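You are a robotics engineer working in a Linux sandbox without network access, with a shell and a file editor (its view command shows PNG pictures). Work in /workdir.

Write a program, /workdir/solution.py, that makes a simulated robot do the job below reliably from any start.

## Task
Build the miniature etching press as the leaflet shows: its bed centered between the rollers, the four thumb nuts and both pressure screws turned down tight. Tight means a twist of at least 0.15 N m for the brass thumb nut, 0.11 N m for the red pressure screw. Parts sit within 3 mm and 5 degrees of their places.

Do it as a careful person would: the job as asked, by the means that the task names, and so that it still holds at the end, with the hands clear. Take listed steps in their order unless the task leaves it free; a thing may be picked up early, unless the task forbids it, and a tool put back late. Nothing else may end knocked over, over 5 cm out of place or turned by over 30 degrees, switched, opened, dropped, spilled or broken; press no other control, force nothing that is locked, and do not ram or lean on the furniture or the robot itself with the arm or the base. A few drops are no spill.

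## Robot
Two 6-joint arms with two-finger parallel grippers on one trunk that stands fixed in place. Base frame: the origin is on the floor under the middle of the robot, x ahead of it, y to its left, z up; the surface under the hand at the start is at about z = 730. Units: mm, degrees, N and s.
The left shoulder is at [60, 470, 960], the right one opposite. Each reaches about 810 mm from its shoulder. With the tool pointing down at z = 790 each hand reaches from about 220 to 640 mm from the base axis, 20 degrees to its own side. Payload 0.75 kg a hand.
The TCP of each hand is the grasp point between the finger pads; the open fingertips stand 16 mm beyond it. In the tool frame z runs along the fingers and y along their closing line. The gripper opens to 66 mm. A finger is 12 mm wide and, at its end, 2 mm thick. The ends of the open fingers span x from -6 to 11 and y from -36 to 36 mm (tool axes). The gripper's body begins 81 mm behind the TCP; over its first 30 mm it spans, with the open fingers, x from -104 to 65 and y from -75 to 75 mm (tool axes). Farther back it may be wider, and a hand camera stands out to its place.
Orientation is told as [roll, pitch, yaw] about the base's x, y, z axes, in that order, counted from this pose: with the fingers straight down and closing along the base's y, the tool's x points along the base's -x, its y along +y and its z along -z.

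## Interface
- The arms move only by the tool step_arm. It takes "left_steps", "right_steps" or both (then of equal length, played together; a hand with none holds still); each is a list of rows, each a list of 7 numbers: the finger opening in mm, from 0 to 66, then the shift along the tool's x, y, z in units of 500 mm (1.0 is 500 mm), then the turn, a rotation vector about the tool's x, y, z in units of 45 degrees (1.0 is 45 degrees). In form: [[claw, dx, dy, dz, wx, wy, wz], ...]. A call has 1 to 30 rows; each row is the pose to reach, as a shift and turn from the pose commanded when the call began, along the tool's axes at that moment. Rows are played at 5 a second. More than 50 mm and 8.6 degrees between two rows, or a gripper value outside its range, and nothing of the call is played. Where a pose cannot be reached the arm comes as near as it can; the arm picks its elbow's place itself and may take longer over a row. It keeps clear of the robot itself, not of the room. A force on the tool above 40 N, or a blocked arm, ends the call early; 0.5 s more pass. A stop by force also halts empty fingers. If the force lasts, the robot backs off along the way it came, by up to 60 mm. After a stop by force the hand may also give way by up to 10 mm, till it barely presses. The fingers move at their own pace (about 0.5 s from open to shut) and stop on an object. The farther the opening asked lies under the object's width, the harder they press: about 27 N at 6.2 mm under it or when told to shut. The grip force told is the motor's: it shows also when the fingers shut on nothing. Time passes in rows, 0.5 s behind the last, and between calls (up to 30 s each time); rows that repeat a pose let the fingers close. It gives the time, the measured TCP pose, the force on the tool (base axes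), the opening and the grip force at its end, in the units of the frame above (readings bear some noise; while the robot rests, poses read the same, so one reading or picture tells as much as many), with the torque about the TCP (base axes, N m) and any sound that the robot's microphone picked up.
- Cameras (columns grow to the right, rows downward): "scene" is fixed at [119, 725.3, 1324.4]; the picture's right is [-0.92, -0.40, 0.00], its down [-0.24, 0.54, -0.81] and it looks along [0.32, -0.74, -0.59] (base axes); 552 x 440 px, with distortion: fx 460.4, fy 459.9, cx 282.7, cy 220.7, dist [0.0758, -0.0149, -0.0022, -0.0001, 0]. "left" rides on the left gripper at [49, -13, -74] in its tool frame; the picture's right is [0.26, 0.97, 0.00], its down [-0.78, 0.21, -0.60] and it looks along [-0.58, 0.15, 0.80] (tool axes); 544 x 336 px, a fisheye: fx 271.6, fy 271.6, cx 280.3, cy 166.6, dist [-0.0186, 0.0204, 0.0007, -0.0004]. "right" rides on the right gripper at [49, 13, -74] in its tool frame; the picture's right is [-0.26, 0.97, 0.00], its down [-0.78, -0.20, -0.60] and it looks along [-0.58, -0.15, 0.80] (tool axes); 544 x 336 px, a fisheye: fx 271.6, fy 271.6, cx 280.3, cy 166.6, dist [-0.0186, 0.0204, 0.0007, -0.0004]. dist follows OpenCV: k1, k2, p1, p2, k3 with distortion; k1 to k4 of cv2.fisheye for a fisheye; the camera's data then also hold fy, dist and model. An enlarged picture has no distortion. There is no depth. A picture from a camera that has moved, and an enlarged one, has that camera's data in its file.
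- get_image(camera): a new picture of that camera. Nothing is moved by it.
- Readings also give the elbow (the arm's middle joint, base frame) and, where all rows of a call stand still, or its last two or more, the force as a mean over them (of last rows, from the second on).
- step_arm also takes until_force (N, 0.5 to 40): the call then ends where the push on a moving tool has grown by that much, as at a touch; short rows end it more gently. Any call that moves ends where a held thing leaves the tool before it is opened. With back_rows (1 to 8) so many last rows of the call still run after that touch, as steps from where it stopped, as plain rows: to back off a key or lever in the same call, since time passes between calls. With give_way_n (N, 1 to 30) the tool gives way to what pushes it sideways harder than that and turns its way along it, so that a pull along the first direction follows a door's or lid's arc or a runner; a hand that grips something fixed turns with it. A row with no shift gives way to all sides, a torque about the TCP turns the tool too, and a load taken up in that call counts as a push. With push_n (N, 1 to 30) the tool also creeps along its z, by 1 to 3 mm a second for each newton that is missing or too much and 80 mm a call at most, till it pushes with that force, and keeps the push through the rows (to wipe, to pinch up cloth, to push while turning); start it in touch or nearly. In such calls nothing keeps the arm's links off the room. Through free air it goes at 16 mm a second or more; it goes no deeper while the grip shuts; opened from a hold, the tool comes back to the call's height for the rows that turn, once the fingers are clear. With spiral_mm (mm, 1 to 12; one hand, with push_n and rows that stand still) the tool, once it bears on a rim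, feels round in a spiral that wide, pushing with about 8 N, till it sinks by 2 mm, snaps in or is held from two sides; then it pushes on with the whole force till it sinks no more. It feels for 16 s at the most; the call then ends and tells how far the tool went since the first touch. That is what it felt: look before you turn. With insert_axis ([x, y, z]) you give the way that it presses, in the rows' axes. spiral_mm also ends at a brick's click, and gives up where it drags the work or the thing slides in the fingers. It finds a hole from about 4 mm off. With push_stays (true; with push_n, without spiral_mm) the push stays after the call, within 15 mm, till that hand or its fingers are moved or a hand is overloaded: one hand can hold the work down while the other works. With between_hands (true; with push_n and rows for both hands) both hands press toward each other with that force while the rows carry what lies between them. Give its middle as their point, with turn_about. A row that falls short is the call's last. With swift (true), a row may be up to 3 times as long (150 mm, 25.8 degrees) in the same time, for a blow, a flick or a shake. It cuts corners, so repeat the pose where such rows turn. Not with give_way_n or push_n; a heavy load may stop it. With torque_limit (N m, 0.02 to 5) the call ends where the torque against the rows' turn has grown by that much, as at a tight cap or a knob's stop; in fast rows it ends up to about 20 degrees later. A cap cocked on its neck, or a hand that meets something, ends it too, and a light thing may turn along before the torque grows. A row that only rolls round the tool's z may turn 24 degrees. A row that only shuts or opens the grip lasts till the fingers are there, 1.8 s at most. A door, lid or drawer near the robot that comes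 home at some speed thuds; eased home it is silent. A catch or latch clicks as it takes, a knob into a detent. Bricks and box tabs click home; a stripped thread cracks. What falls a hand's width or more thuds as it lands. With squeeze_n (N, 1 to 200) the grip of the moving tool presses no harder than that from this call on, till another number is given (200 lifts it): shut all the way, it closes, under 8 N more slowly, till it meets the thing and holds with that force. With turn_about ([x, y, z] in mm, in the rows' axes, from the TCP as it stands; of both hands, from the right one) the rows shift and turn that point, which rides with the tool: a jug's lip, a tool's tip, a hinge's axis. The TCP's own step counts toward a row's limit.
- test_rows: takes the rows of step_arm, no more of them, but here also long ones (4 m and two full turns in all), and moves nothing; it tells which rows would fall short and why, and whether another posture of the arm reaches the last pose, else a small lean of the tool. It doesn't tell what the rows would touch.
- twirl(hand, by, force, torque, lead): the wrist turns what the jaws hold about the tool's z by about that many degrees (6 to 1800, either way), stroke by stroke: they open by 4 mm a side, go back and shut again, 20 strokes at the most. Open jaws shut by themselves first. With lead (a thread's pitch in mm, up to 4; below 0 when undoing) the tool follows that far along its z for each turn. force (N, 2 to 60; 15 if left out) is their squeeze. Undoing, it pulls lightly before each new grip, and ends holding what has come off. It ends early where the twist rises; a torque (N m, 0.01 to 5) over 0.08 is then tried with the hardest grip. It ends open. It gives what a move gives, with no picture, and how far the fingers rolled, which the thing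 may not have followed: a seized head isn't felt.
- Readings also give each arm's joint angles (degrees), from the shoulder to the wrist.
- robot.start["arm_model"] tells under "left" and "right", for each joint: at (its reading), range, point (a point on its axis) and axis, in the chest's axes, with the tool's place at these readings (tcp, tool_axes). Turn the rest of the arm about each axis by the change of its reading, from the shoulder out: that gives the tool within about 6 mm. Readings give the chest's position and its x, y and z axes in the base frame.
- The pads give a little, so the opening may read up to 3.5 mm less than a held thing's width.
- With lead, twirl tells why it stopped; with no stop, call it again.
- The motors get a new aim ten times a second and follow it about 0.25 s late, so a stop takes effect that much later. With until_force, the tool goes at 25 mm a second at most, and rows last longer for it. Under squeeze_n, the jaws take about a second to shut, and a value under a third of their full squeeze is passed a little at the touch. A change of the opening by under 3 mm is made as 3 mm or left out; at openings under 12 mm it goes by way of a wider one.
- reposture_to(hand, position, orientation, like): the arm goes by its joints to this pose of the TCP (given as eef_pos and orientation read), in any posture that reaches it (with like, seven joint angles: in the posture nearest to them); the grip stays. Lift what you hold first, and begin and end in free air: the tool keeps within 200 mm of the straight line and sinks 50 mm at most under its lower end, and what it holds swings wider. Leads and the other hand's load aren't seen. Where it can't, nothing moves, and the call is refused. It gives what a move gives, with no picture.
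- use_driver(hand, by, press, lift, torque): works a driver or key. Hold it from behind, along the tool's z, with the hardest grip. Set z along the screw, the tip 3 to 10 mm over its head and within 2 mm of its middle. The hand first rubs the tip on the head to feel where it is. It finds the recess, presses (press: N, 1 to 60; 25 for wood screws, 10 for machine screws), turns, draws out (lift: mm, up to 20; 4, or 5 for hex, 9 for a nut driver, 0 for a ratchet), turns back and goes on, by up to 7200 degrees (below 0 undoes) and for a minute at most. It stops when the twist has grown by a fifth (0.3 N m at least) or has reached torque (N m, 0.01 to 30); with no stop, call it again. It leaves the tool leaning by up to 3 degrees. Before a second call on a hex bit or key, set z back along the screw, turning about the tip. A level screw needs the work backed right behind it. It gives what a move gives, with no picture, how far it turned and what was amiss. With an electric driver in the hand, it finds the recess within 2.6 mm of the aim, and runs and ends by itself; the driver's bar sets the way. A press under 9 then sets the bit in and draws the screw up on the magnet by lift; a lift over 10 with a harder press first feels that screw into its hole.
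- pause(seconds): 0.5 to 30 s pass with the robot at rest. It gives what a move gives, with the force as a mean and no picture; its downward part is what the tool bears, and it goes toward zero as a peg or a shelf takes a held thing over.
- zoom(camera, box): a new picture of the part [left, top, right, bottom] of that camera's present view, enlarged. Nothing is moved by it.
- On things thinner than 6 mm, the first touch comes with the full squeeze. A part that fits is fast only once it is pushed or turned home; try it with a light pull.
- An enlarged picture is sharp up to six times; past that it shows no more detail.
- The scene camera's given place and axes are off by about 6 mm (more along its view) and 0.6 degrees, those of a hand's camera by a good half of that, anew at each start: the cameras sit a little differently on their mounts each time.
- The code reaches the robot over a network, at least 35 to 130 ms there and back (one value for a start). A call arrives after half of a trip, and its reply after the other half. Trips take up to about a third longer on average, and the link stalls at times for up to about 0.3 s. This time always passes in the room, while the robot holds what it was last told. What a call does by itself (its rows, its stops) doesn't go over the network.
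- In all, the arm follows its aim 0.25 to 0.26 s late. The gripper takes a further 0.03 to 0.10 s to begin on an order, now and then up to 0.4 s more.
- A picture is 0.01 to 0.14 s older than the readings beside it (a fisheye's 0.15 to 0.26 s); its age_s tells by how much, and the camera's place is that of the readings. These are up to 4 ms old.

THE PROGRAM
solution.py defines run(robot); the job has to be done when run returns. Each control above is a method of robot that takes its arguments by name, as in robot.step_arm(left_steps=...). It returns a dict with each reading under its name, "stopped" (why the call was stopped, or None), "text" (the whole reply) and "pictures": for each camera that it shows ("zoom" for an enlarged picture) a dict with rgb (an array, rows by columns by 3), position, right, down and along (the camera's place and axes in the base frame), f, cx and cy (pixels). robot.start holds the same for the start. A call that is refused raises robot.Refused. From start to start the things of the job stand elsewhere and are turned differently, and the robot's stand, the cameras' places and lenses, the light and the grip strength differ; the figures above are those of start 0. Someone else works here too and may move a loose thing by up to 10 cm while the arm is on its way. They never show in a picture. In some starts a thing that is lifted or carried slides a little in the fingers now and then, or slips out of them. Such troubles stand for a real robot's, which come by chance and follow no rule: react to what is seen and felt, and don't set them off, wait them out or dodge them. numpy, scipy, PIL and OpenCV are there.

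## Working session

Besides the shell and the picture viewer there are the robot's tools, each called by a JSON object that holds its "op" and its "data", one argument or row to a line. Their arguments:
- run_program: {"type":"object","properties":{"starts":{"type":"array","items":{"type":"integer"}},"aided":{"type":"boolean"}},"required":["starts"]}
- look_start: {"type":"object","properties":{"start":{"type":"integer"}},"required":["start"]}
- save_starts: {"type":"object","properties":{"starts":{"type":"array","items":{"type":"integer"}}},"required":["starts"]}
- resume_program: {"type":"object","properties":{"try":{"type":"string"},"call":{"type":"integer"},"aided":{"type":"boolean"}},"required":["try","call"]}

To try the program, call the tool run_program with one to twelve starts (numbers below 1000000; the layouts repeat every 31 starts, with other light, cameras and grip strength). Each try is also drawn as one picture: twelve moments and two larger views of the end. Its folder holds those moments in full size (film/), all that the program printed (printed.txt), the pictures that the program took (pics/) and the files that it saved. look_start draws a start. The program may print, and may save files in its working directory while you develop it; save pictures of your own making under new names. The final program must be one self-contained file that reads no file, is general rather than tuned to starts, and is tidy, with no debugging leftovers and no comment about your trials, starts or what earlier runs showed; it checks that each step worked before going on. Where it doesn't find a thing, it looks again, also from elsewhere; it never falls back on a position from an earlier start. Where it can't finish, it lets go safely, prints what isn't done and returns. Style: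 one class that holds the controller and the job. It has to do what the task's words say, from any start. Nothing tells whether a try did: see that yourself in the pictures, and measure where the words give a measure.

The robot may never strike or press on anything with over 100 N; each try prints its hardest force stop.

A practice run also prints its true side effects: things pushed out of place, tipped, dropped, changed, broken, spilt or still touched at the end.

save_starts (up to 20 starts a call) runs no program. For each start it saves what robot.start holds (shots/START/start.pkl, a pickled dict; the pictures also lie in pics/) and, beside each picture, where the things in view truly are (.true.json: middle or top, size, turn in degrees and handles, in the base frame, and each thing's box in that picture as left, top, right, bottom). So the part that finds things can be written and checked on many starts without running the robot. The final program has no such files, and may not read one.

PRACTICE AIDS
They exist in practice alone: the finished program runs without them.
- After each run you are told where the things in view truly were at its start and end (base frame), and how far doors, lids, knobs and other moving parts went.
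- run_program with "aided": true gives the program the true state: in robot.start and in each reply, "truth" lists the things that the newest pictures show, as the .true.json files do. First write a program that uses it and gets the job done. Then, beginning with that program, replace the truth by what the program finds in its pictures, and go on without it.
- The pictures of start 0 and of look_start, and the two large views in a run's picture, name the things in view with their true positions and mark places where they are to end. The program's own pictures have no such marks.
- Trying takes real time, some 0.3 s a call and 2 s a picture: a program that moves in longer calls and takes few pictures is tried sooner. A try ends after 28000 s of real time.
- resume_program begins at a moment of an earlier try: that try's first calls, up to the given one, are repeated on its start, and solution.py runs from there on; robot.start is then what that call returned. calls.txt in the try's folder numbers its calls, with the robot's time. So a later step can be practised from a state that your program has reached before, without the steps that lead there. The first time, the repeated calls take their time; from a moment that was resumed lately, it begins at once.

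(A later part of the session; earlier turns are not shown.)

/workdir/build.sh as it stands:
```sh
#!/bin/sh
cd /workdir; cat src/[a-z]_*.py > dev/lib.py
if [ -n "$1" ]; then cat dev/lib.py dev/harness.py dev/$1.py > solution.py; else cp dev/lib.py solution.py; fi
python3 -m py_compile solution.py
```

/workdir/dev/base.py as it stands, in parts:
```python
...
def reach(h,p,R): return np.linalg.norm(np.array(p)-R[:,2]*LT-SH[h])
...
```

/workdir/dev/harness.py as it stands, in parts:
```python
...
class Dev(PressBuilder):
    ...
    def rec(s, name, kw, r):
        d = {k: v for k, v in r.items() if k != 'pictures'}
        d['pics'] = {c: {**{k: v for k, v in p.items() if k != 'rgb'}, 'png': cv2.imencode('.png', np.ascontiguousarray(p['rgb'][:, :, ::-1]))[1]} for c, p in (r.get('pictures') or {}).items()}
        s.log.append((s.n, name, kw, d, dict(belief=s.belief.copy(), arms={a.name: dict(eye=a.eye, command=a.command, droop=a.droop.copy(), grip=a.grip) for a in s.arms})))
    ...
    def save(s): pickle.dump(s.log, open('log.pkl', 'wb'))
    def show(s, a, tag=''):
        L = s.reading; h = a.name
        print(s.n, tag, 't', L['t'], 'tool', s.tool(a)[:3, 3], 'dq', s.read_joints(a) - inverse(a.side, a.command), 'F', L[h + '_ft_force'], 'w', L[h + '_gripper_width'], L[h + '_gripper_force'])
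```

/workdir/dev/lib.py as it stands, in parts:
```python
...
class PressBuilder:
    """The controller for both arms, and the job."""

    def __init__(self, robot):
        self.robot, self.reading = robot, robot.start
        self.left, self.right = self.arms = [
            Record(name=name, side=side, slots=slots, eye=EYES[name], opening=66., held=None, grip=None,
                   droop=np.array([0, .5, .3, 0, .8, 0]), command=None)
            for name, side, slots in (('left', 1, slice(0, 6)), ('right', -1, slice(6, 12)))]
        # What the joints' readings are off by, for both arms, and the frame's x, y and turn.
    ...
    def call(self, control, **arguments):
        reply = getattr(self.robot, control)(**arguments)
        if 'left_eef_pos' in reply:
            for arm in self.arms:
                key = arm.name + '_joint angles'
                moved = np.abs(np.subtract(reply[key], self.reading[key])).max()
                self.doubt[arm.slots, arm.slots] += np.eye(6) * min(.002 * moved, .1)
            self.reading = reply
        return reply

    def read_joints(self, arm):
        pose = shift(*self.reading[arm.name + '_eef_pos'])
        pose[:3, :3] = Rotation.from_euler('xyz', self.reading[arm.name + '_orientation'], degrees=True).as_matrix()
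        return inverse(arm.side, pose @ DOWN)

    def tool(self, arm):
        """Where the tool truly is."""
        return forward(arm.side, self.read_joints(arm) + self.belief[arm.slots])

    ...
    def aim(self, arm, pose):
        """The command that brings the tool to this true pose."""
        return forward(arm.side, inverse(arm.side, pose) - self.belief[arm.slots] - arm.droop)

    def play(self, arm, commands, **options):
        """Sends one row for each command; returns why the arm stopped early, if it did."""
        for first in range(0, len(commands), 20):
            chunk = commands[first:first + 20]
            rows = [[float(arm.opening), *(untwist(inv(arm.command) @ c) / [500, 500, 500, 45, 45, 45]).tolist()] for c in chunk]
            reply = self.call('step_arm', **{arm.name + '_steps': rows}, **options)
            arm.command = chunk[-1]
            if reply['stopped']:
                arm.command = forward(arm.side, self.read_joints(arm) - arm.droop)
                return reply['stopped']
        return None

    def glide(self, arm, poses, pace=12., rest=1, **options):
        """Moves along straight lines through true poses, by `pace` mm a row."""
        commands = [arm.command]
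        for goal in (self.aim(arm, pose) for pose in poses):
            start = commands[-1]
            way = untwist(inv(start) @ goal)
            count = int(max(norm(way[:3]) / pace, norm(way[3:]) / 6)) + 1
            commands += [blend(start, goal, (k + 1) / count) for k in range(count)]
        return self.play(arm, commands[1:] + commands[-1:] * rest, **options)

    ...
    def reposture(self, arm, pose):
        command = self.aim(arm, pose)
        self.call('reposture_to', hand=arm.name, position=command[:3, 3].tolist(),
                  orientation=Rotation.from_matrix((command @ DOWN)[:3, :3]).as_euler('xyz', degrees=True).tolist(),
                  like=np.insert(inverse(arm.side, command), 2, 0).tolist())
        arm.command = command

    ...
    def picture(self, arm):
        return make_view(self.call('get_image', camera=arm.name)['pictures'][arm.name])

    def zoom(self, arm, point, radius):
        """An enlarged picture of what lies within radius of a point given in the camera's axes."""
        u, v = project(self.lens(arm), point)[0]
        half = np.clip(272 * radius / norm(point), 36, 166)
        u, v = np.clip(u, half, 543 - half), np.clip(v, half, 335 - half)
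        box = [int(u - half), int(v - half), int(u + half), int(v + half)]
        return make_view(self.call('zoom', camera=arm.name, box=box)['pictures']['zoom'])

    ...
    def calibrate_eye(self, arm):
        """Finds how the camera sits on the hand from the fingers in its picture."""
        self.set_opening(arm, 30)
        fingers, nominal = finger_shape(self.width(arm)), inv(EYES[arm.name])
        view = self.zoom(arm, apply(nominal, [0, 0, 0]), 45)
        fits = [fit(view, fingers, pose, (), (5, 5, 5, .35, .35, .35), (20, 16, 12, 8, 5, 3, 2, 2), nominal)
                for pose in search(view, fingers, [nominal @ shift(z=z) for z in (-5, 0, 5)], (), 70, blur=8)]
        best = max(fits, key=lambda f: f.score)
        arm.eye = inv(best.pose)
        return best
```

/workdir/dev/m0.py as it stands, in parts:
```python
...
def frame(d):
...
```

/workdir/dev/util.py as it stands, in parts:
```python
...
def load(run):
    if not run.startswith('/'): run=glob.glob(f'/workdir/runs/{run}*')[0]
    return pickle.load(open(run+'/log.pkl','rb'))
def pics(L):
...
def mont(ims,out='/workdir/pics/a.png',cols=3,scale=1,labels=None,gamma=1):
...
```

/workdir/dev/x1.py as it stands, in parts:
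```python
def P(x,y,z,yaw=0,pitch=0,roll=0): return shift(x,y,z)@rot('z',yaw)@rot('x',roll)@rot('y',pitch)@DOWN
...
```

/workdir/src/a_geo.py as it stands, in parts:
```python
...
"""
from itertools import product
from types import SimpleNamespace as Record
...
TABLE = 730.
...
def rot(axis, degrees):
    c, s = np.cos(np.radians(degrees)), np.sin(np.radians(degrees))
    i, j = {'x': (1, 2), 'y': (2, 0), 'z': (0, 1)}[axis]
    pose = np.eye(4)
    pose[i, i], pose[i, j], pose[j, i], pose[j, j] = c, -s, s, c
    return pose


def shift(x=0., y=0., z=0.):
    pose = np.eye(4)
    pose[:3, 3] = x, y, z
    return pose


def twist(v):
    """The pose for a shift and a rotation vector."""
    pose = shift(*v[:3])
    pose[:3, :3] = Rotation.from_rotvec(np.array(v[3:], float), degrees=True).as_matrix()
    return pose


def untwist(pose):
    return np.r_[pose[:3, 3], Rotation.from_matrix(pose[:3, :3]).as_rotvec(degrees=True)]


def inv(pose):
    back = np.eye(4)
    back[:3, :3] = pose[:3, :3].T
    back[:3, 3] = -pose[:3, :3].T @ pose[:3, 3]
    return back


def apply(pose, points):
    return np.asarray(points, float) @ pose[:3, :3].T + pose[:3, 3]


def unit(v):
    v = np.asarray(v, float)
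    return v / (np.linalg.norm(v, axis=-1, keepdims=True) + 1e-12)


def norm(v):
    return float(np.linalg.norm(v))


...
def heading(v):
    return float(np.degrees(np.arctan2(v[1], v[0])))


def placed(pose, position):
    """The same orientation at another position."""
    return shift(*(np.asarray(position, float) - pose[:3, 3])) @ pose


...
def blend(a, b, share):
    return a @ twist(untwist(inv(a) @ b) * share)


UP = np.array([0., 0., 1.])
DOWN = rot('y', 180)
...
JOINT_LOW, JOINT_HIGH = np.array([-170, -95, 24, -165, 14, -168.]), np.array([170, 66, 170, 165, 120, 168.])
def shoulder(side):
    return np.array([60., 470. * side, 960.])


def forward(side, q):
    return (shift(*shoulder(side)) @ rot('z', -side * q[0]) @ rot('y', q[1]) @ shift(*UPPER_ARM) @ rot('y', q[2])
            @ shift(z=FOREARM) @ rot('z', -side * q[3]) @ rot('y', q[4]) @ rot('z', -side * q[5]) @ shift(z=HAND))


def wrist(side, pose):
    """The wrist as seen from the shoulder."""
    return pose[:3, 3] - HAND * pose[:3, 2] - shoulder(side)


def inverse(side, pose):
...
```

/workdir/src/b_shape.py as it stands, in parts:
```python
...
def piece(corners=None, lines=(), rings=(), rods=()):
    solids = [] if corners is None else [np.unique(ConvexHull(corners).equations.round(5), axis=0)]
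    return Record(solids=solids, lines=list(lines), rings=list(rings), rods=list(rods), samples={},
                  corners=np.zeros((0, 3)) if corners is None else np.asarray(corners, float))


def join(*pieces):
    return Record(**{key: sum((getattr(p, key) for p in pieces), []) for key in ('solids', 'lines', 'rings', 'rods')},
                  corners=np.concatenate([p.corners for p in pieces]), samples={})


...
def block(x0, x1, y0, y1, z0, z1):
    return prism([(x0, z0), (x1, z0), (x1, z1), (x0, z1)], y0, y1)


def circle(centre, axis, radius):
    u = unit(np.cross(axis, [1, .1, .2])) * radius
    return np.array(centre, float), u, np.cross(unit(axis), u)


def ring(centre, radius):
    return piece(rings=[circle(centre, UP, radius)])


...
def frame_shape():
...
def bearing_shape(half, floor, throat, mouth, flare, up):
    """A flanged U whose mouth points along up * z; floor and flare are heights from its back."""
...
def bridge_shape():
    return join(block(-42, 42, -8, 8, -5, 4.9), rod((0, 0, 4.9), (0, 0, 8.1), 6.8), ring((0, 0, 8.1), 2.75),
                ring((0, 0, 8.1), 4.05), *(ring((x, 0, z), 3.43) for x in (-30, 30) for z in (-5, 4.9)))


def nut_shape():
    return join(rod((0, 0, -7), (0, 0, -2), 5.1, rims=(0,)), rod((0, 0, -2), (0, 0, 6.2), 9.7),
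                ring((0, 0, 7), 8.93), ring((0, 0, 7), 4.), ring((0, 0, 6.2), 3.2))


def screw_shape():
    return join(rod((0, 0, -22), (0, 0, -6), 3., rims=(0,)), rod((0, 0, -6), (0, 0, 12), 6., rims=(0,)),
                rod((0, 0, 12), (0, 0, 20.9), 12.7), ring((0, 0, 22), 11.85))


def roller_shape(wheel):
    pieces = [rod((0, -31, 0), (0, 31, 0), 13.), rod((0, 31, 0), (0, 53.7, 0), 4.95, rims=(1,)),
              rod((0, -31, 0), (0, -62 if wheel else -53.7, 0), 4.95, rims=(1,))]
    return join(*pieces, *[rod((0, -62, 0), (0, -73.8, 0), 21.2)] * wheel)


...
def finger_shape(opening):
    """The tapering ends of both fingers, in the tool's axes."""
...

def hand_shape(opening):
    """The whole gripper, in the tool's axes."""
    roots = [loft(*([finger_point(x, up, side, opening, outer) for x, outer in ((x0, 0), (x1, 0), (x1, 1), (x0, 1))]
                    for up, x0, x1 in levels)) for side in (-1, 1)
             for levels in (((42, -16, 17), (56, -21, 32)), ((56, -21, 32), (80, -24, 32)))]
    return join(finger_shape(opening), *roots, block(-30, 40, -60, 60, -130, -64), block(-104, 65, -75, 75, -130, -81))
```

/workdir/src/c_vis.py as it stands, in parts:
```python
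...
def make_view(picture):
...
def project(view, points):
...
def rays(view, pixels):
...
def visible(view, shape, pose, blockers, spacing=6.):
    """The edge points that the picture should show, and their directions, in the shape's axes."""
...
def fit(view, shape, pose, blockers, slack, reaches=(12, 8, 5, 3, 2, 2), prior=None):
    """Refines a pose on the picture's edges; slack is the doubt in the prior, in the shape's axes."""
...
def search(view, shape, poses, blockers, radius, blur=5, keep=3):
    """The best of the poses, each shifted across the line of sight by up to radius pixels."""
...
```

View /workdir/pics/a.png

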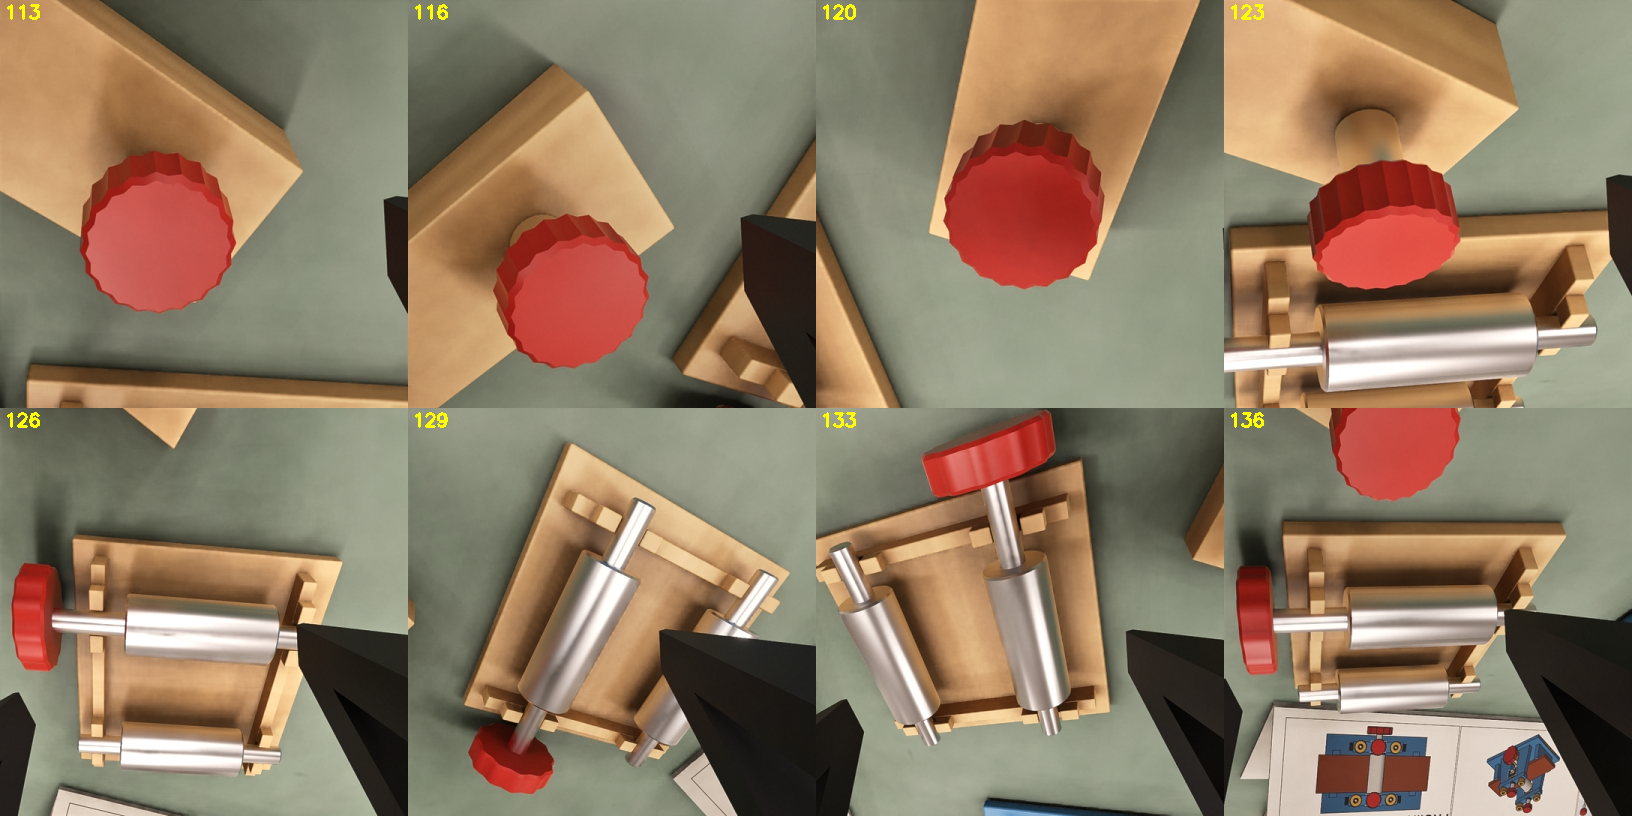

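```bash
cd /workdir; cat >> src/c_vis.py <<'E'

def colours(view, table):
    """A mask for each colour of the job, told from the table's own colour in this camera."""
    red, blue = view.tone[..., 1] - table[0], view.tone[..., 2] - table[1]
    return {'table': (np.hypot(red, blue) < .065) & (view.tone[..., 0] > 3.9),
            'blue': (red < -.12) & (blue > .1),
            'brass': (blue < -.17) & (blue < -.85 * red),
            'wood': (red > .17) & (blue < -.3 * red) & (blue > -.85 * red),
            'orange': (red > .33) & (red < .85) & (blue > -.4 * red),
            'red': (red > .75) & (blue > -.3 * red),
            'grey': (np.hypot(red - .11, blue - .07) < .075) & (red + blue > .08)}


def ground_points(view, camera, height=TABLE):
    """Where each pixel's ray meets the level at that height."""
    v, u = np.mgrid[:view.size[1], :view.size[0]]
    ways = rays(view, np.c_[u.ravel(), v.ravel()]) @ camera[:3, :3].T
    points = camera[:3, 3] + ways * ((height - camera[2, 3]) / np.minimum(ways[:, 2:], -.05))
    return points.reshape(*u.shape, 3)


def silhouette(view, shape, pose):
    mask = np.zeros(view.size[::-1], np.uint8)
    for corners in shape.hulls:
        points = apply(pose, corners)
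        if points[:, 2].min() > 5:
            cv2.fillConvexPoly(mask, cv2.convexHull(project(view, points).round().astype(np.int32)), 1)
    return mask > 0


def grown(mask, pixels):
    return cv2.dilate(mask.astype(np.uint8), cv2.getStructuringElement(cv2.MORPH_ELLIPSE, (2 * pixels + 1,) * 2)) > 0

E
python3 - <<'E'
import re
p='/workdir/src/b_shape.py';s=open(p).read()
s=s.replace('''    solids = [] if corners is None else [np.unique(ConvexHull(corners).equations.round(5), axis=0)]
    return Record(solids=solids, lines=list(lines), rings=list(rings), rods=list(rods), samples={},
                  corners=np.zeros((0, 3)) if corners is None else np.asarray(corners, float))
''','''    hulls = [] if corners is None else [np.asarray(corners, float)]
    return Record(hulls=hulls, solids=[np.unique(ConvexHull(h).equations.round(5), axis=0) for h in hulls],
                  lines=list(lines), rings=list(rings), rods=list(rods))
''')
s=s.replace('''    return Record(**{key: sum((getattr(p, key) for p in pieces), []) for key in ('solids', 'lines', 'rings', 'rods')},
                  corners=np.concatenate([p.corners for p in pieces]), samples={})
''','''    shape = Record(**{key: sum((getattr(p, key) for p in pieces), []) for key in ('hulls', 'solids', 'lines', 'rings', 'rods')})
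    shape.corners, shape.samples = np.concatenate(shape.hulls), {}
    shape.radius = np.linalg.norm(shape.corners, axis=1).max()
    return shape
''')
s+='''
def rest_shape():
    return join(block(-62, 62, -58, 58, 0, 6), *(block(-54, 54, y - 3, y + 3, 6, 20) for y in (-43, 43)))


def screw_block_shape():
    return join(block(-50, 50, -18, 18, 0, 22), *(ring((x, 0, 22), 3.6) for x in (-26, 26)))


def kind(name, shape, colour, count, area, period, *rests):
    """A sort of thing: area is that of its patch of colour (mm^2); turning it by period leaves it the same;
    rests are the ways it can lie, the usual one first."""
    return Record(name=name, shape=shape, colour=colour, count=count, area=area, period=period, rests=rests)


def lying(height, axis='x', degrees=0.):
    return shift(z=height) @ rot(axis, degrees)


FRAME = kind('frame', frame_shape(), 'blue', 1, (9000, 60000), 180, lying(0))
LOWER = kind('lower bearing', bearing_shape(8.9, 6.6, 5.4, 7.6, 13.8, 1), 'brass', 2, (150, 1500), 180,
             lying(9), lying(9.5, 'x', 90), lying(14, 'y', 90), lying(9, 'x', 180))
UPPER = kind('upper bearing', bearing_shape(10.9, 9.4, 5.55, 8.65, 16, -1), 'grey', 2, (200, 1700), 180,
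             lying(11), lying(9.5, 'x', 90), lying(14, 'y', 90), lying(11, 'x', 180))
BRIDGE = kind('bridge', bridge_shape(), 'blue', 2, (350, 2800), 180, lying(5), lying(8, 'x', 90), lying(8, 'x', 180))
NUT = kind('thumb nut', nut_shape(), 'brass', 4, (40, 800), 0, lying(7), lying(9.7, 'x', 90), lying(7, 'x', 180))
SCREW = kind('pressure screw', screw_shape(), 'red', 2, (150, 1200), 0, lying(28), lying(7.5, 'x', 73), lying(22, 'x', 180))
WHEEL = kind('handwheel roller', roller_shape(True), 'red', 1, (300, 2200), 360, lying(25), lying(15.6, 'x', -4.9))
ROLLER = kind('plain roller', roller_shape(False), 'grey', 1, (500, 3500), 180, lying(25), lying(13))
BED = kind('bed', join(block(-95, 95, -29, 29, -4, 4)), 'orange', 1, (5000, 16000), 180, lying(4))
REST = kind('roller rest', rest_shape(), 'wood', 1, (4500, 20000), 180, lying(0))
BLOCK = kind('screw block', screw_block_shape(), 'wood', 1, (1300, 7000), 180, lying(0))
KINDS = FRAME, BED, BRIDGE, LOWER, UPPER, NUT, SCREW, WHEEL, ROLLER, BLOCK, REST

'''
open(p,'w').write(s)
E
cat > src/d_core.py <<'E'

# ---------------------------------------------------------------- the robot and the job

EYES = {'left': twist([48.8, -13.3, -73.8, -31.1, -24., 72.45]), 'right': twist([48.5, 11.7, -74.4, -25.6, -33.4, 100.8])}
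DROOP = np.array([0, .5, .3, 0, .6, 0])
REACH = 594.
CLEAR = TABLE + 150.
CELL, MAP_CORNER, MAP_SIZE = 4., np.array([120., -600.]), (180, 300)


class PressBuilder:
    """The controller for both arms, and the job."""

    def __init__(self, robot):
        self.robot, self.reading = robot, robot.start
        self.left, self.right = self.arms = [
            Record(name=name, side=side, slots=slots, eye=EYES[name], opening=66., held=None, grip=None,
                   droop=DROOP, command=None, lens=make_view(robot.start['pictures'][name]), table=None)
            for name, side, slots in (('left', 1, slice(0, 6)), ('right', -1, slice(6, 12)))]
        # What the joints' readings are off by, for both arms, then the frame's x, y and turn.
        self.belief = np.zeros(15)
        self.doubt = np.diag(np.r_[[2, 2, 2, 3.5, 3.5, 3.5] * 2, 50, 50, 20] ** 2)
        self.things, self.frame = [], None
        self.bare = np.zeros(MAP_SIZE, bool)

    # ------------------------------------------------------------ readings and motion

    def call(self, control, **arguments):
        reply = getattr(self.robot, control)(**arguments)
        if 'left_eef_pos' in reply:
            for arm in self.arms:
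                key = arm.name + '_joint angles'
                moved = np.abs(np.subtract(reply[key], self.reading[key])).max()
                self.doubt[arm.slots, arm.slots] += np.eye(6) * min(.002 * moved, .1)
            self.reading = reply
        return reply

    def read_joints(self, arm):
        pose = shift(*self.reading[arm.name + '_eef_pos'])
        pose[:3, :3] = Rotation.from_euler('xyz', self.reading[arm.name + '_orientation'], degrees=True).as_matrix()
        return inverse(arm.side, pose @ DOWN)

    def tool(self, arm):
        """Where the tool truly is."""
        return forward(arm.side, self.read_joints(arm) + self.belief[arm.slots])

    def camera(self, arm):
        return self.tool(arm) @ arm.eye

    def width(self, arm):
        return self.reading[arm.name + '_gripper_width']

    def reaches(self, arm, pose, limit=REACH):
        joints = inverse(arm.side, pose) - self.belief[arm.slots]
        return norm(wrist(arm.side, pose)) < limit and (joints > JOINT_LOW).all() and (joints < JOINT_HIGH).all()

    def drawn_in(self, arm, pose):
        """The pose, moved level toward the shoulder as far as it takes to be in reach."""
        x, y, z = wrist(arm.side, pose)
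        over = np.hypot(x, y) - np.sqrt((REACH + 2) ** 2 - z * z)
        return shift(*unit([-x, -y]) * max(over, 0)) @ pose

    def aim(self, arm, pose):
        """The command that brings the tool to this true pose."""
        return forward(arm.side, inverse(arm.side, pose) - self.belief[arm.slots] - arm.droop)

    def learn_droop(self, arm):
        arm.droop = self.read_joints(arm) - inverse(arm.side, arm.command)

    def play(self, arm, commands, **options):
        """Sends one row for each command; returns why the arm stopped early, if it did."""
        for first in range(0, len(commands), 20):
            chunk = commands[first:first + 20]
            rows = [[float(arm.opening), *(untwist(inv(arm.command) @ c) / [500, 500, 500, 45, 45, 45]).tolist()] for c in chunk]
            reply = self.call('step_arm', **{arm.name + '_steps': rows}, **options)
            arm.command = chunk[-1]
            if reply['stopped']:
                arm.command = forward(arm.side, self.read_joints(arm) - arm.droop)
                return reply['stopped']
        return None

    def glide(self, arm, poses, pace=12., rest=1, **options):
        """Moves along straight lines through true poses, by `pace` mm a row."""
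        commands = [arm.command]
        for goal in (self.aim(arm, pose) for pose in poses):
            start = commands[-1]
            way = untwist(inv(start) @ goal)
            count = int(max(norm(way[:3]) / pace, norm(way[3:]) / 6)) + 1
            commands += [blend(start, goal, (k + 1) / count) for k in range(count)]
        return self.play(arm, commands[1:] + commands[-1:] * rest, **options)

    def reposture(self, arm, pose):
        """Goes to a true pose by the joints; this also makes the commanded pose known again."""
        command = self.aim(arm, pose)
        reply = self.call('reposture_to', hand=arm.name, position=command[:3, 3].tolist(),
                          orientation=Rotation.from_matrix((command @ DOWN)[:3, :3]).as_euler('xyz', degrees=True).tolist(),
                          like=np.insert(inverse(arm.side, command), 2, 0).tolist())
        arm.command = forward(arm.side, self.read_joints(arm) - arm.droop) if reply['stopped'] else command

    def lowest(self, arm, pose):
        points = np.r_[HAND_SHAPES[66].corners, apply(arm.grip, arm.held.kind.shape.corners) if arm.held else np.zeros((0, 3))]
        return apply(pose, points)[:, 2].min()

    def travel(self, arm, pose, level=CLEAR):
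        """Goes up, across and down to a pose."""
        arm.droop = DROOP
        ends = [self.tool(arm), pose]
        for extra in range(0, 100, 10):
            start, goal = (self.drawn_in(arm, shift(z=max(0, level + extra - self.lowest(arm, p))) @ p) for p in ends)
            way = np.linspace(inverse(arm.side, start), inverse(arm.side, goal), 9)
            if min(self.lowest(arm, forward(arm.side, q)) for q in way) > level - 8:
                break
        if start[2, 3] > ends[0][2, 3] + 8:
            self.glide(arm, [self.drawn_in(arm, placed(ends[0], [*ends[0][:2, 3], start[2, 3]]))], 30, 0)
        self.reposture(arm, goal)
        self.glide(arm, [pose], 25)

    def park(self, arm):
        self.travel(arm, shift(330, 450 * arm.side, TABLE + 230) @ DOWN)

    def set_opening(self, arm, opening, **options):
        arm.opening = opening
        return self.play(arm, [arm.command], **options)

    def settle(self, arm, pose, tolerance=.3, lift=18., tries=4):
        """Comes down on a pose, always the same way so that the joints' friction repeats, till it is met."""
        out = unit([*wrist(arm.side, pose)[:2], 0])
        above = [self.drawn_in(arm, shift(*(lift * UP + 9 * np.cross(UP, out) + 2 * out)) @ pose), shift(z=.55 * lift) @ pose]
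        for _ in range(tries):
            self.glide(arm, above + [pose], 8)
            self.learn_droop(arm)
            miss = self.tool(arm)[:3, 3] - pose[:3, 3]
            if norm(miss[:2]) < tolerance and abs(miss[2]) < 1:
                break

E
cat > src/e_look.py <<'E'
    # ------------------------------------------------------------ looking

    def zoom(self, arm, point, radius):
        """An enlarged picture of what lies within radius of a point given in the camera's axes."""
        u, v = project(arm.lens, point)[0]
        half = np.clip(272 * radius / norm(point), 36, 166)
        u, v = np.clip(u, half, 543 - half), np.clip(v, half, 335 - half)
        box = [int(u - half), int(v - half), int(u + half), int(v + half)]
        return make_view(self.call('zoom', camera=arm.name, box=box)['pictures']['zoom'])

    def calibrate_eye(self, arm):
        """Finds how the camera sits on the hand from the fingers in its picture."""
        self.set_opening(arm, 30)
        fingers, nominal = finger_shape(self.width(arm)), inv(EYES[arm.name])
        view = self.zoom(arm, nominal[:3, 3], 45)
        best = max((fit(view, fingers, pose, (), (5, 5, 5, .35, .35, .35), (20, 16, 12, 8, 5, 3, 2, 2), nominal)
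                    for pose in search(view, fingers, [nominal @ shift(z=z) for z in (-5, 0, 5)], (), 70, blur=8)),
                   key=lambda found: found.score)
        if best.score > .7:
            arm.eye = inv(best.pose)
        self.set_opening(arm, 66)
        return best.score > .7

    def vantage(self, arm, point, distance, turn=0., lean=0.):
        """A tool pose that shows the point between the open fingers, leaning out as far as the reach asks."""
        across = np.cross(np.subtract(point, shoulder(arm.side)), UP)
        for more in range(0, 80, 3):
            pose = twist([0, 0, 0, *unit(across) * (lean + more)]) @ rot('z', turn) @ DOWN
            pose = placed(pose, point - pose[:3, :3] @ (arm.eye[:3, 3] + distance * unit([-.4, 0, 1])))
            if norm(wrist(arm.side, pose)) < REACH - 10:
                break
        return pose

    def blockers(self, arm, thing):
        """What may hide a thing from the camera, in the camera's axes."""
        back = inv(self.camera(arm))
        found = [(hand_shape(self.width(arm)), inv(arm.eye), .8)]
        for other in self.things:
            if other is arm.held and other is not thing:
                found.append((other.kind.shape, inv(arm.eye) @ arm.grip, .5))
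            elif other is not thing and other.pose is not None and (
                    thing.pose is None or norm(other.pose[:3, 3] - thing.pose[:3, 3]) < 200):
                found.append((other.kind.shape, back @ other.pose, .3))
        return found

    def recognise(self, arm, view, thing, poses, doubt, tilt=2.):
        """The best fit of a thing near one of the poses, which may be off by doubt mm."""
        shape, back, blockers = thing.kind.shape, inv(self.camera(arm)), self.blockers(arm, thing)
        poses = [back @ pose for pose in poses]
        scale = view.f[0] / norm(poses[0][:3, 3])
        wide = len(poses) > 1 or doubt * scale > 12
        if wide:
            poses = search(view, shape, poses, blockers, int(min(doubt * scale, 200)) + 4, keep=4 if len(poses) > 1 else 1)
        fits = []
        for pose in poses:
            upright = np.abs((self.camera(arm) @ pose)[2, :3]) > .7
            slack = np.r_[np.where(upright, 2 * tilt, 10), np.where(upright, 15, tilt)]
            fits.append(fit(view, shape, pose, blockers, slack, (16, 12, 8, 5, 3, 2, 2, 2) if wide else (8, 5, 3, 2, 2, 2)))
        return max(fits, key=lambda found: found.score * min(found.count / 40, 1), default=Record(score=0.))

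    def absorb(self, arm, found, thing):
        """Corrects the belief about the joints by a fit of a thing whose height and tilt are known."""
        sight = unit(inv(found.pose)[:3, 3]) * norm(found.pose[:3, 3]) * .004
        noise = np.linalg.inv(found.information) + np.diag([.15] * 3 + [.1 if thing is self.frame else 1.5] * 3) ** 2
        noise[:3, :3] += np.outer(sight, sight)
        whiten, root = np.linalg.cholesky(np.linalg.inv(noise)).T, np.linalg.cholesky(self.doubt)
        joints, known = self.read_joints(arm), placed(thing.pose, [0, 0, thing.pose[2, 3]])
        seen = self.camera(arm) @ found.pose
        turn = untwist(seen @ inv(known))[5]

        def unpack(x):
            belief = self.belief + root @ x[:15]
            if thing is self.frame:
                return belief, shift(*belief[12:14], TABLE) @ rot('z', belief[14])
            return belief, shift(*(seen[:2, 3] + x[15:17])) @ rot('z', turn + x[17]) @ known

        def misfit(x):
            belief, pose = unpack(x)
            camera = forward(arm.side, joints + belief[arm.slots]) @ arm.eye
            return np.r_[whiten @ untwist(inv(camera @ found.pose) @ pose), x[:15], x[15:] / 100]

        solved = least_squares(misfit, np.zeros(18), method='lm')
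        self.belief, thing.pose = unpack(solved.x)
        self.doubt = root @ np.linalg.inv(solved.jac.T @ solved.jac)[:15, :15] @ root.T
        self.frame.pose = shift(*self.belief[12:14], TABLE) @ rot('z', self.belief[14])
        return 2 * solved.cost

    def loosen_frame(self, mm, degrees):
        self.doubt[12:, 12:] += np.diag([mm, mm, degrees]) ** 2

    def see_frame(self, arm, doubt=10., turns=(0,), tilt=2.):
        view = self.zoom(arm, apply(inv(self.camera(arm)) @ self.frame.pose, [0, 0, 45]), 105 + doubt)
        found = self.recognise(arm, view, self.frame, [self.frame.pose @ rot('z', t) for t in turns], doubt, tilt)
        if found.score > .6:
            self.absorb(arm, found, self.frame)
        return found.score > .6

    def patches(self, arm):
        """Patches of colour in a whole picture that no known thing explains, largest first."""
        view, camera = make_view(self.call('get_image', camera=arm.name)['pictures'][arm.name]), self.camera(arm)
        ground = ground_points(view, camera)
        cells = ((ground[..., :2] - MAP_CORNER) / CELL).astype(int)
        near = ((cells > 0) & (cells < MAP_SIZE)).all(2) & (np.linalg.norm(ground - camera[:3, 3], axis=2) < 620)
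        if arm.table is None:
            arm.table = np.median(view.tone[near & (view.tone[..., 0] > 4.5)][:, 1:], axis=0)
        masks = colours(view, arm.table)
        self.bare[tuple(cells[near & ~grown(~masks['table'], 1)].T)] = True
        size = np.abs(np.cross(np.gradient(ground, axis=0), np.gradient(ground, axis=1))[..., 2])
        found = []
        for colour in {kind.colour for kind in KINDS}:
            mask = masks[colour] & near
            for thing in self.things:
                if thing.pose is not None and (thing.kind.colour == colour or thing.kind in (FRAME, BRIDGE)):
                    mask &= ~grown(silhouette(view, thing.kind.shape, inv(camera) @ thing.pose), 4)
            mask = cv2.morphologyEx(mask.astype(np.uint8), cv2.MORPH_OPEN, np.ones((2, 2), np.uint8)) > 0
            count, labels = cv2.connectedComponents(grown(mask, 3).astype(np.uint8))
            for label in np.flatnonzero(np.bincount(labels[mask], size[mask], count) > 40):
                patch = (labels == label) & mask
                around = grown(patch, 7) & ~grown(patch, 4)
                if (masks['table'] | masks['wood'])[around].mean() > .4 and patch.sum() > 12:
                    pixel = np.argwhere(patch).mean(0)[::-1]
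                    found.append(Record(colour=colour, area=size[patch].sum(), eye=camera[:3, 3],
                                        ray=camera[:3, :3] @ rays(view, pixel)[0], spread=np.cov(ground[patch][:, :2].T)))
        return sorted(found, key=lambda patch: -patch.area)

    def guesses(self, kind, patch, rests):
        """Poses in which a thing of that kind would make this patch of colour."""
        middle = {WHEEL.name: [0, -68, 0], SCREW.name: [0, 0, 17], FRAME.name: [0, 0, 30]}.get(kind.name, [0, 0, 0])
        poses = []
        for rest in rests:
            round_way = kind.period or 360 * (abs(rest[2, 2]) < .9)
            for turn in range(0, round_way if rest[2, 2] > .9 else 360 * bool(round_way), 10) or [0]:
                pose = shift(z=TABLE) @ rot('z', turn) @ rest
                spot = apply(pose, middle)
                poses.append(shift(*(patch.eye + patch.ray * (spot[2] - patch.eye[2]) / patch.ray[2] - spot)) @ pose)
        return poses

    def identify(self, arm, patch, kinds, toppled=False):
        """Looks closely at a patch of colour and adds the thing that makes it, if it is of one of the kinds."""
        trials = [(kind, self.guesses(kind, patch, kind.rests if toppled else kind.rests[:1])) for kind in kinds
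                  if kind.colour == patch.colour and kind.area[0] < patch.area < kind.area[1]]
        if not trials:
            return None
        spot = patch.eye + patch.ray * (TABLE + 10 - patch.eye[2]) / patch.ray[2]
        radius = max(kind.shape.radius * (1.7 if kind is WHEEL else 1.1) for kind, _ in trials)
        view = self.zoom(arm, apply(inv(self.camera(arm)), spot), radius + 15)
        masks, results = colours(view, arm.table), []
        for kind, poses in trials:
            thing = Record(kind=kind, pose=poses[0], seat=None)
            found = self.recognise(arm, view, thing, poses, 6 + .3 * kind.shape.radius)
            if found.score > .5:
                body = silhouette(view, kind.shape, found.pose)
                own = masks[kind.colour] & grown(body, 20)
                seen = self.camera(arm) @ found.pose
                thing.pose = min(poses, key=lambda pose: norm(untwist(inv(pose) @ seen)[3:]) + abs(pose[2, 3] - seen[2, 3]))
                found.bare, found.inside = masks['table'][body].mean(), (own & body).sum() / (own.sum() + 1)
                found.cover = (own & body).sum() / body.sum()
                results.append((found, thing))
        if not results:
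            return None
        found, thing = max(results, key=lambda result: result[0].score * result[0].inside)
        self.trace(arm, view, found, thing, patch)
        if found.bare > .15 or found.inside < .7 or found.cover < .05:
            return None
        self.things.append(thing)
        self.absorb(arm, found, thing)
        return thing

    def missing(self):
        return [kind for kind in KINDS if sum(thing.kind is kind for thing in self.things) < kind.count]

    def scan(self, arm, toppled=False):
        for patch in self.patches(arm):
            spot = patch.eye + patch.ray * (TABLE + 10 - patch.eye[2]) / patch.ray[2]
            if not any(thing.kind is BRIDGE and norm(thing.pose[:3, 3] - spot) < 20 for thing in self.things):
                self.identify(arm, patch, self.missing(), toppled)

    def find_frame(self, arm):
        """Looks for the frame in a whole picture."""
        if self.frame:
            self.things.remove(self.frame)
        for patch in self.patches(arm):
            if patch.colour == FRAME.colour and patch.area > FRAME.area[0] / 2:
                pose = self.guesses(FRAME, patch, FRAME.rests)[0]
                self.frame = Record(kind=FRAME, pose=pose, seat=None)
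                self.belief[12:] = *pose[:2, 3], 0
                self.loosen_frame(60, 30)
                if self.see_frame(arm, 50, range(-60, 61, 8), 8):
                    self.things.append(self.frame)
                    return True
        self.frame = None
        return False

    def survey(self):
        """Calibrates both arms on the frame and finds every thing."""
        for arm in self.arms:
            self.reposture(arm, shift(330, 400 * arm.side, TABLE + 270) @ rot('y', 15) @ DOWN)
        for arm in self.arms:
            self.calibrate_eye(arm)
            for x, y in (270, 70), (270, -20), (340, 150), (400, 40):
                self.travel(arm, shift(x, y * arm.side, TABLE + 260) @ rot('y', 10) @ DOWN)
                if self.frame and self.see_frame(arm, 70, range(-12, 13, 6), 8) or not self.frame and self.find_frame(arm):
                    break
            self.scan(arm)
            for turn, lean in (-70, 0), (35, 25), (-25, 0):
                self.travel(arm, self.vantage(arm, apply(self.frame.pose, [0, 0, 40]), 290, turn * arm.side, lean))
                if self.see_frame(arm, 30, (-4, 0, 4), 4):
                    self.scan(arm)
            for x, y in (300, 220), (480, 260), (330, 400), (650, 230), (600, 400):
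                if self.missing():
                    self.travel(arm, self.vantage(arm, [x, y * arm.side, TABLE], 350, 0, -15))
                    self.scan(arm)
            self.park(arm)

    def trace(self, *args):
        pass
E
python3 - <<'E'
p='/workdir/src/b_shape.py';s=open(p).read()
s=s.replace('def hand_shape(opening):','@lru_cache(None)\ndef hand_shape(opening):')
open(p,'w').write(s)
p='/workdir/src/a_geo.py';s=open(p).read()
s=s.replace('from itertools import product','from functools import lru_cache\nfrom itertools import product')
open(p,'w').write(s)
p='/workdir/src/d_core.py';s=open(p).read()
s=s.replace('HAND_SHAPES[66]','hand_shape(66)')
open(p,'w').write(s)
E
cat >> dev/harness.py <<'E'
    def draw(s, view, items, text=''):
        im = (255 * (view.rgb / 255.) ** .75).astype(np.uint8)
        for k, (shape, pose, bl) in enumerate(items):
            p, _ = visible(view, shape, pose, bl, 4)
            if len(p):
                for u in project(view, apply(pose, p)): cv2.circle(im, (int(u[0] * 16), int(u[1] * 16)), 12, [(255, 0, 0), (255, 255, 0), (255, 0, 255)][k % 3], -1, cv2.LINE_AA, 4)
        cv2.putText(im, text, (4, 20), 0, .65, (0, 0, 0), 4); cv2.putText(im, text, (4, 20), 0, .65, (255, 255, 0), 1)
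        cv2.imwrite('v%04d.jpg' % s.n, im[:, :, ::-1])
    def trace(s, arm, view, found, thing, patch):
        t = '%s s%.2f n%d b%.2f i%.2f c%.2f a%d' % (thing.kind.name[:9], found.score, found.count, found.bare, found.inside, found.cover, patch.area)
        s.note(s.n, t, thing.pose[:3, 3]); s.draw(view, [(thing.kind.shape, found.pose, s.blockers(arm, thing))], t)
    def absorb(s, arm, found, thing):
        old = s.camera(arm) @ found.pose
        c = super().absorb(arm, found, thing)
        s.note(s.n, 'absorb', arm.name, thing.kind.name, 'score %.2f chi %.1f' % (found.score, c), 'inn', untwist(inv(thing.pose) @ old), s.belief[arm.slots], s.belief[12:] if thing is s.frame else '')
        s.log[-1][4].setdefault('fits', []).append((arm.name, thing.kind.name, found.pose, found.information, found.score, s.read_joints(arm)))
        return c
    def note(s, *a):
        with open('notes.txt', 'a') as f: print(*a, file=f)
E
cat > dev/x2.py <<'E'
def run(robot):
    s=Dev(robot)
    try:
        s.survey()
        print('missing',[k.name for k in s.missing()], 'calls',s.n)
        for t in s.things: s.note(t.kind.name,t.pose[:3,3],round(heading(t.pose[:2,0])))
    finally: s.save()
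E
./build.sh x2
```

```text
(no output)
```

{"op": "run_program", "data": {
  "starts": [0]
}}

```text
start 0: the program crashed; ended at 18 s after 26 calls; force stops 0; side effects: none; picture: runs/009_start0/film.png
truly, at the start (base frame, mm): handwheel roller middle [567.0, -182.0, 755.0], turned -78.0 degrees; miniature press bed middle [525.0, 153.0, 734.0], turned -96.0 degrees; plain steel roller middle [631.0, -158.0, 755.0], turned -78.0 degrees; brass lower bearing middle [387.0, -50.0, 739.0], turned -52.0 degrees; black upper bearing middle [461.0, 235.0, 741.0], turned 49.0 degrees; press bridge middle [509.0, 373.0, 736.0], turned 41.0 degrees; brass lower bearing middle [623.0, 229.0, 739.0], turned 142.0 degrees; black upper bearing middle [547.0, 237.0, 741.0], turned -111.0 degrees; press bridge middle [367.0, 377.0, 736.0], turned -75.0 degrees; brass thumb nut middle [458.0, -87.0, 737.0], turned -87.0 degrees; brass thumb nut middle [347.0, -114.0, 737.0], turned -63.0 degrees; red pressure screw middle [482.0, -220.0, 758.0], turned -107.0 degrees; brass thumb nut middle [387.0, -219.0, 737.0], turned -67.0 degrees; brass thumb nut middle [333.0, -214.0, 737.0], turned -107.0 degrees; red pressure screw middle [467.0, -270.0, 758.0], turned -107.0 degrees; screw block middle [475.0, -245.0, 741.0], turned -107.0 degrees
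truly, at the end (base frame, mm): handwheel roller middle [567.0, -182.0, 755.0], turned -78.0 degrees; miniature press bed middle [525.0, 153.0, 734.0], turned -96.0 degrees; plain steel roller middle [631.0, -158.0, 755.0], turned -78.0 degrees; brass lower bearing middle [387.0, -50.0, 739.0], turned -52.0 degrees; black upper bearing middle [461.0, 235.0, 741.0], turned 49.0 degrees; press bridge middle [509.0, 373.0, 736.0], turned 41.0 degrees; brass lower bearing middle [623.0, 229.0, 739.0], turned 142.0 degrees; black upper bearing middle [547.0, 237.0, 741.0], turned -111.0 degrees; press bridge middle [367.0, 377.0, 736.0], turned -75.0 degrees; brass thumb nut middle [458.0, -87.0, 737.0], turned -87.0 degrees; brass thumb nut middle [347.0, -114.0, 737.0], turned -63.0 degrees; red pressure screw middle [482.0, -220.0, 758.0], turned -107.0 degrees; brass thumb nut middle [387.0, -219.0, 737.0], turned -67.0 degrees; brass thumb nut middle [333.0, -214.0, 737.0], turned -107.0 degrees; red pressure screw middle [467.0, -270.0, 758.0], turned -107.0 degrees; miniature press frame middle [515.0, 30.0, 782.0], turned -90.0 degrees
Traceback (most recent call last):
  File "solution.py", line 880, in run
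    s.survey()
    ~~~~~~~~^^
  File "solution.py", line 825, in survey
    self.scan(arm)
    ~~~~~~~~~^^^^^
  File "solution.py", line 797, in scan
    self.identify(arm, patch, self.missing(), toppled)
    ~~~~~~~~~~~~~^^^^^^^^^^^^^^^^^^^^^^^^^^^^^^^^^^^^^
  File "solution.py", line 787, in identify
    self.absorb(arm, found, thing)
    ~~~~~~~~~~~^^^^^^^^^^^^^^^^^^^
  File "solution.py", line 871, in absorb
    c = super().absorb(arm, found, thing)
  File "solution.py", line 706, in absorb
    self.frame.pose = shift(*self.belief[12:14], TABLE) @ rot('z', self.belief[14])
    ^^^^^^^^^^^^^^^
AttributeError: 'NoneType' object has no attribute 'pose' and no __dict__ for setting new attributes
```

```bash
cd /workdir; d=$(ls -d runs/* | tail -1); ls $d | head -50 | tr '\n' ' '; cat $d/notes.txt
```

```text
calls.txt film film.png log.pkl notes.txt pics printed.txt solution.py v0026.jpg 26 bridge s0.54 n137 b0.00 i0.88 c0.91 a2423 [347.97 415.71 735.  ]
```

```bash
cd /workdir; cat > dev/replay.py <<'E'
"""Offline robot that replays a log (same call sequence) for perception debugging."""
import pickle,cv2,numpy as np,glob
class Refused(Exception): pass
class Replay:
    Refused=Refused
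    def __init__(s,run):
        s.L=pickle.load(open(glob.glob(f'/workdir/runs/{run}*')[0]+'/log.pkl','rb'));s.i=0;s.start=s.out(s.L[0])
    def out(s,e):
        d=dict(e[3]);d['pictures']={c:{**p,'rgb':cv2.imdecode(p['png'],1)[:,:,::-1]} for c,p in d['pics'].items()};return d
    def __getattr__(s,name):
        def f(**kw):
            s.i+=1;e=s.L[s.i];assert e[1]==name,(s.i,e[1],name);return s.out(e)
        return f
E
python3 -c "
import sys; sys.path.insert(0,'dev')
from util import *
L=load('009');P=pics(L)
print([(e[0],e[1]) for e in L])
ks=[k for k,p in P.items() if not isinstance(k,str)]
mont([P[k]['rgb'] for k in ks],cols=4,scale=.6,labels=ks,gamma=1)
"
```

```text
[(0, 'start'), (1, 'reposture_to'), (2, 'reposture_to'), (3, 'step_arm'), (4, 'zoom'), (5, 'step_arm'), (6, 'reposture_to'), (7, 'step_arm'), (8, 'get_image'), (9, 'zoom'), (10, 'reposture_to'), (11, 'step_arm'), (12, 'get_image'), (13, 'zoom'), (14, 'reposture_to'), (15, 'step_arm'), (16, 'get_image'), (17, 'zoom'), (18, 'reposture_to'), (19, 'step_arm'), (20, 'get_image'), (21, 'zoom'), (22, 'get_image'), (23, 'zoom'), (24, 'zoom'), (25, 'zoom'), (26, 'zoom')]
```

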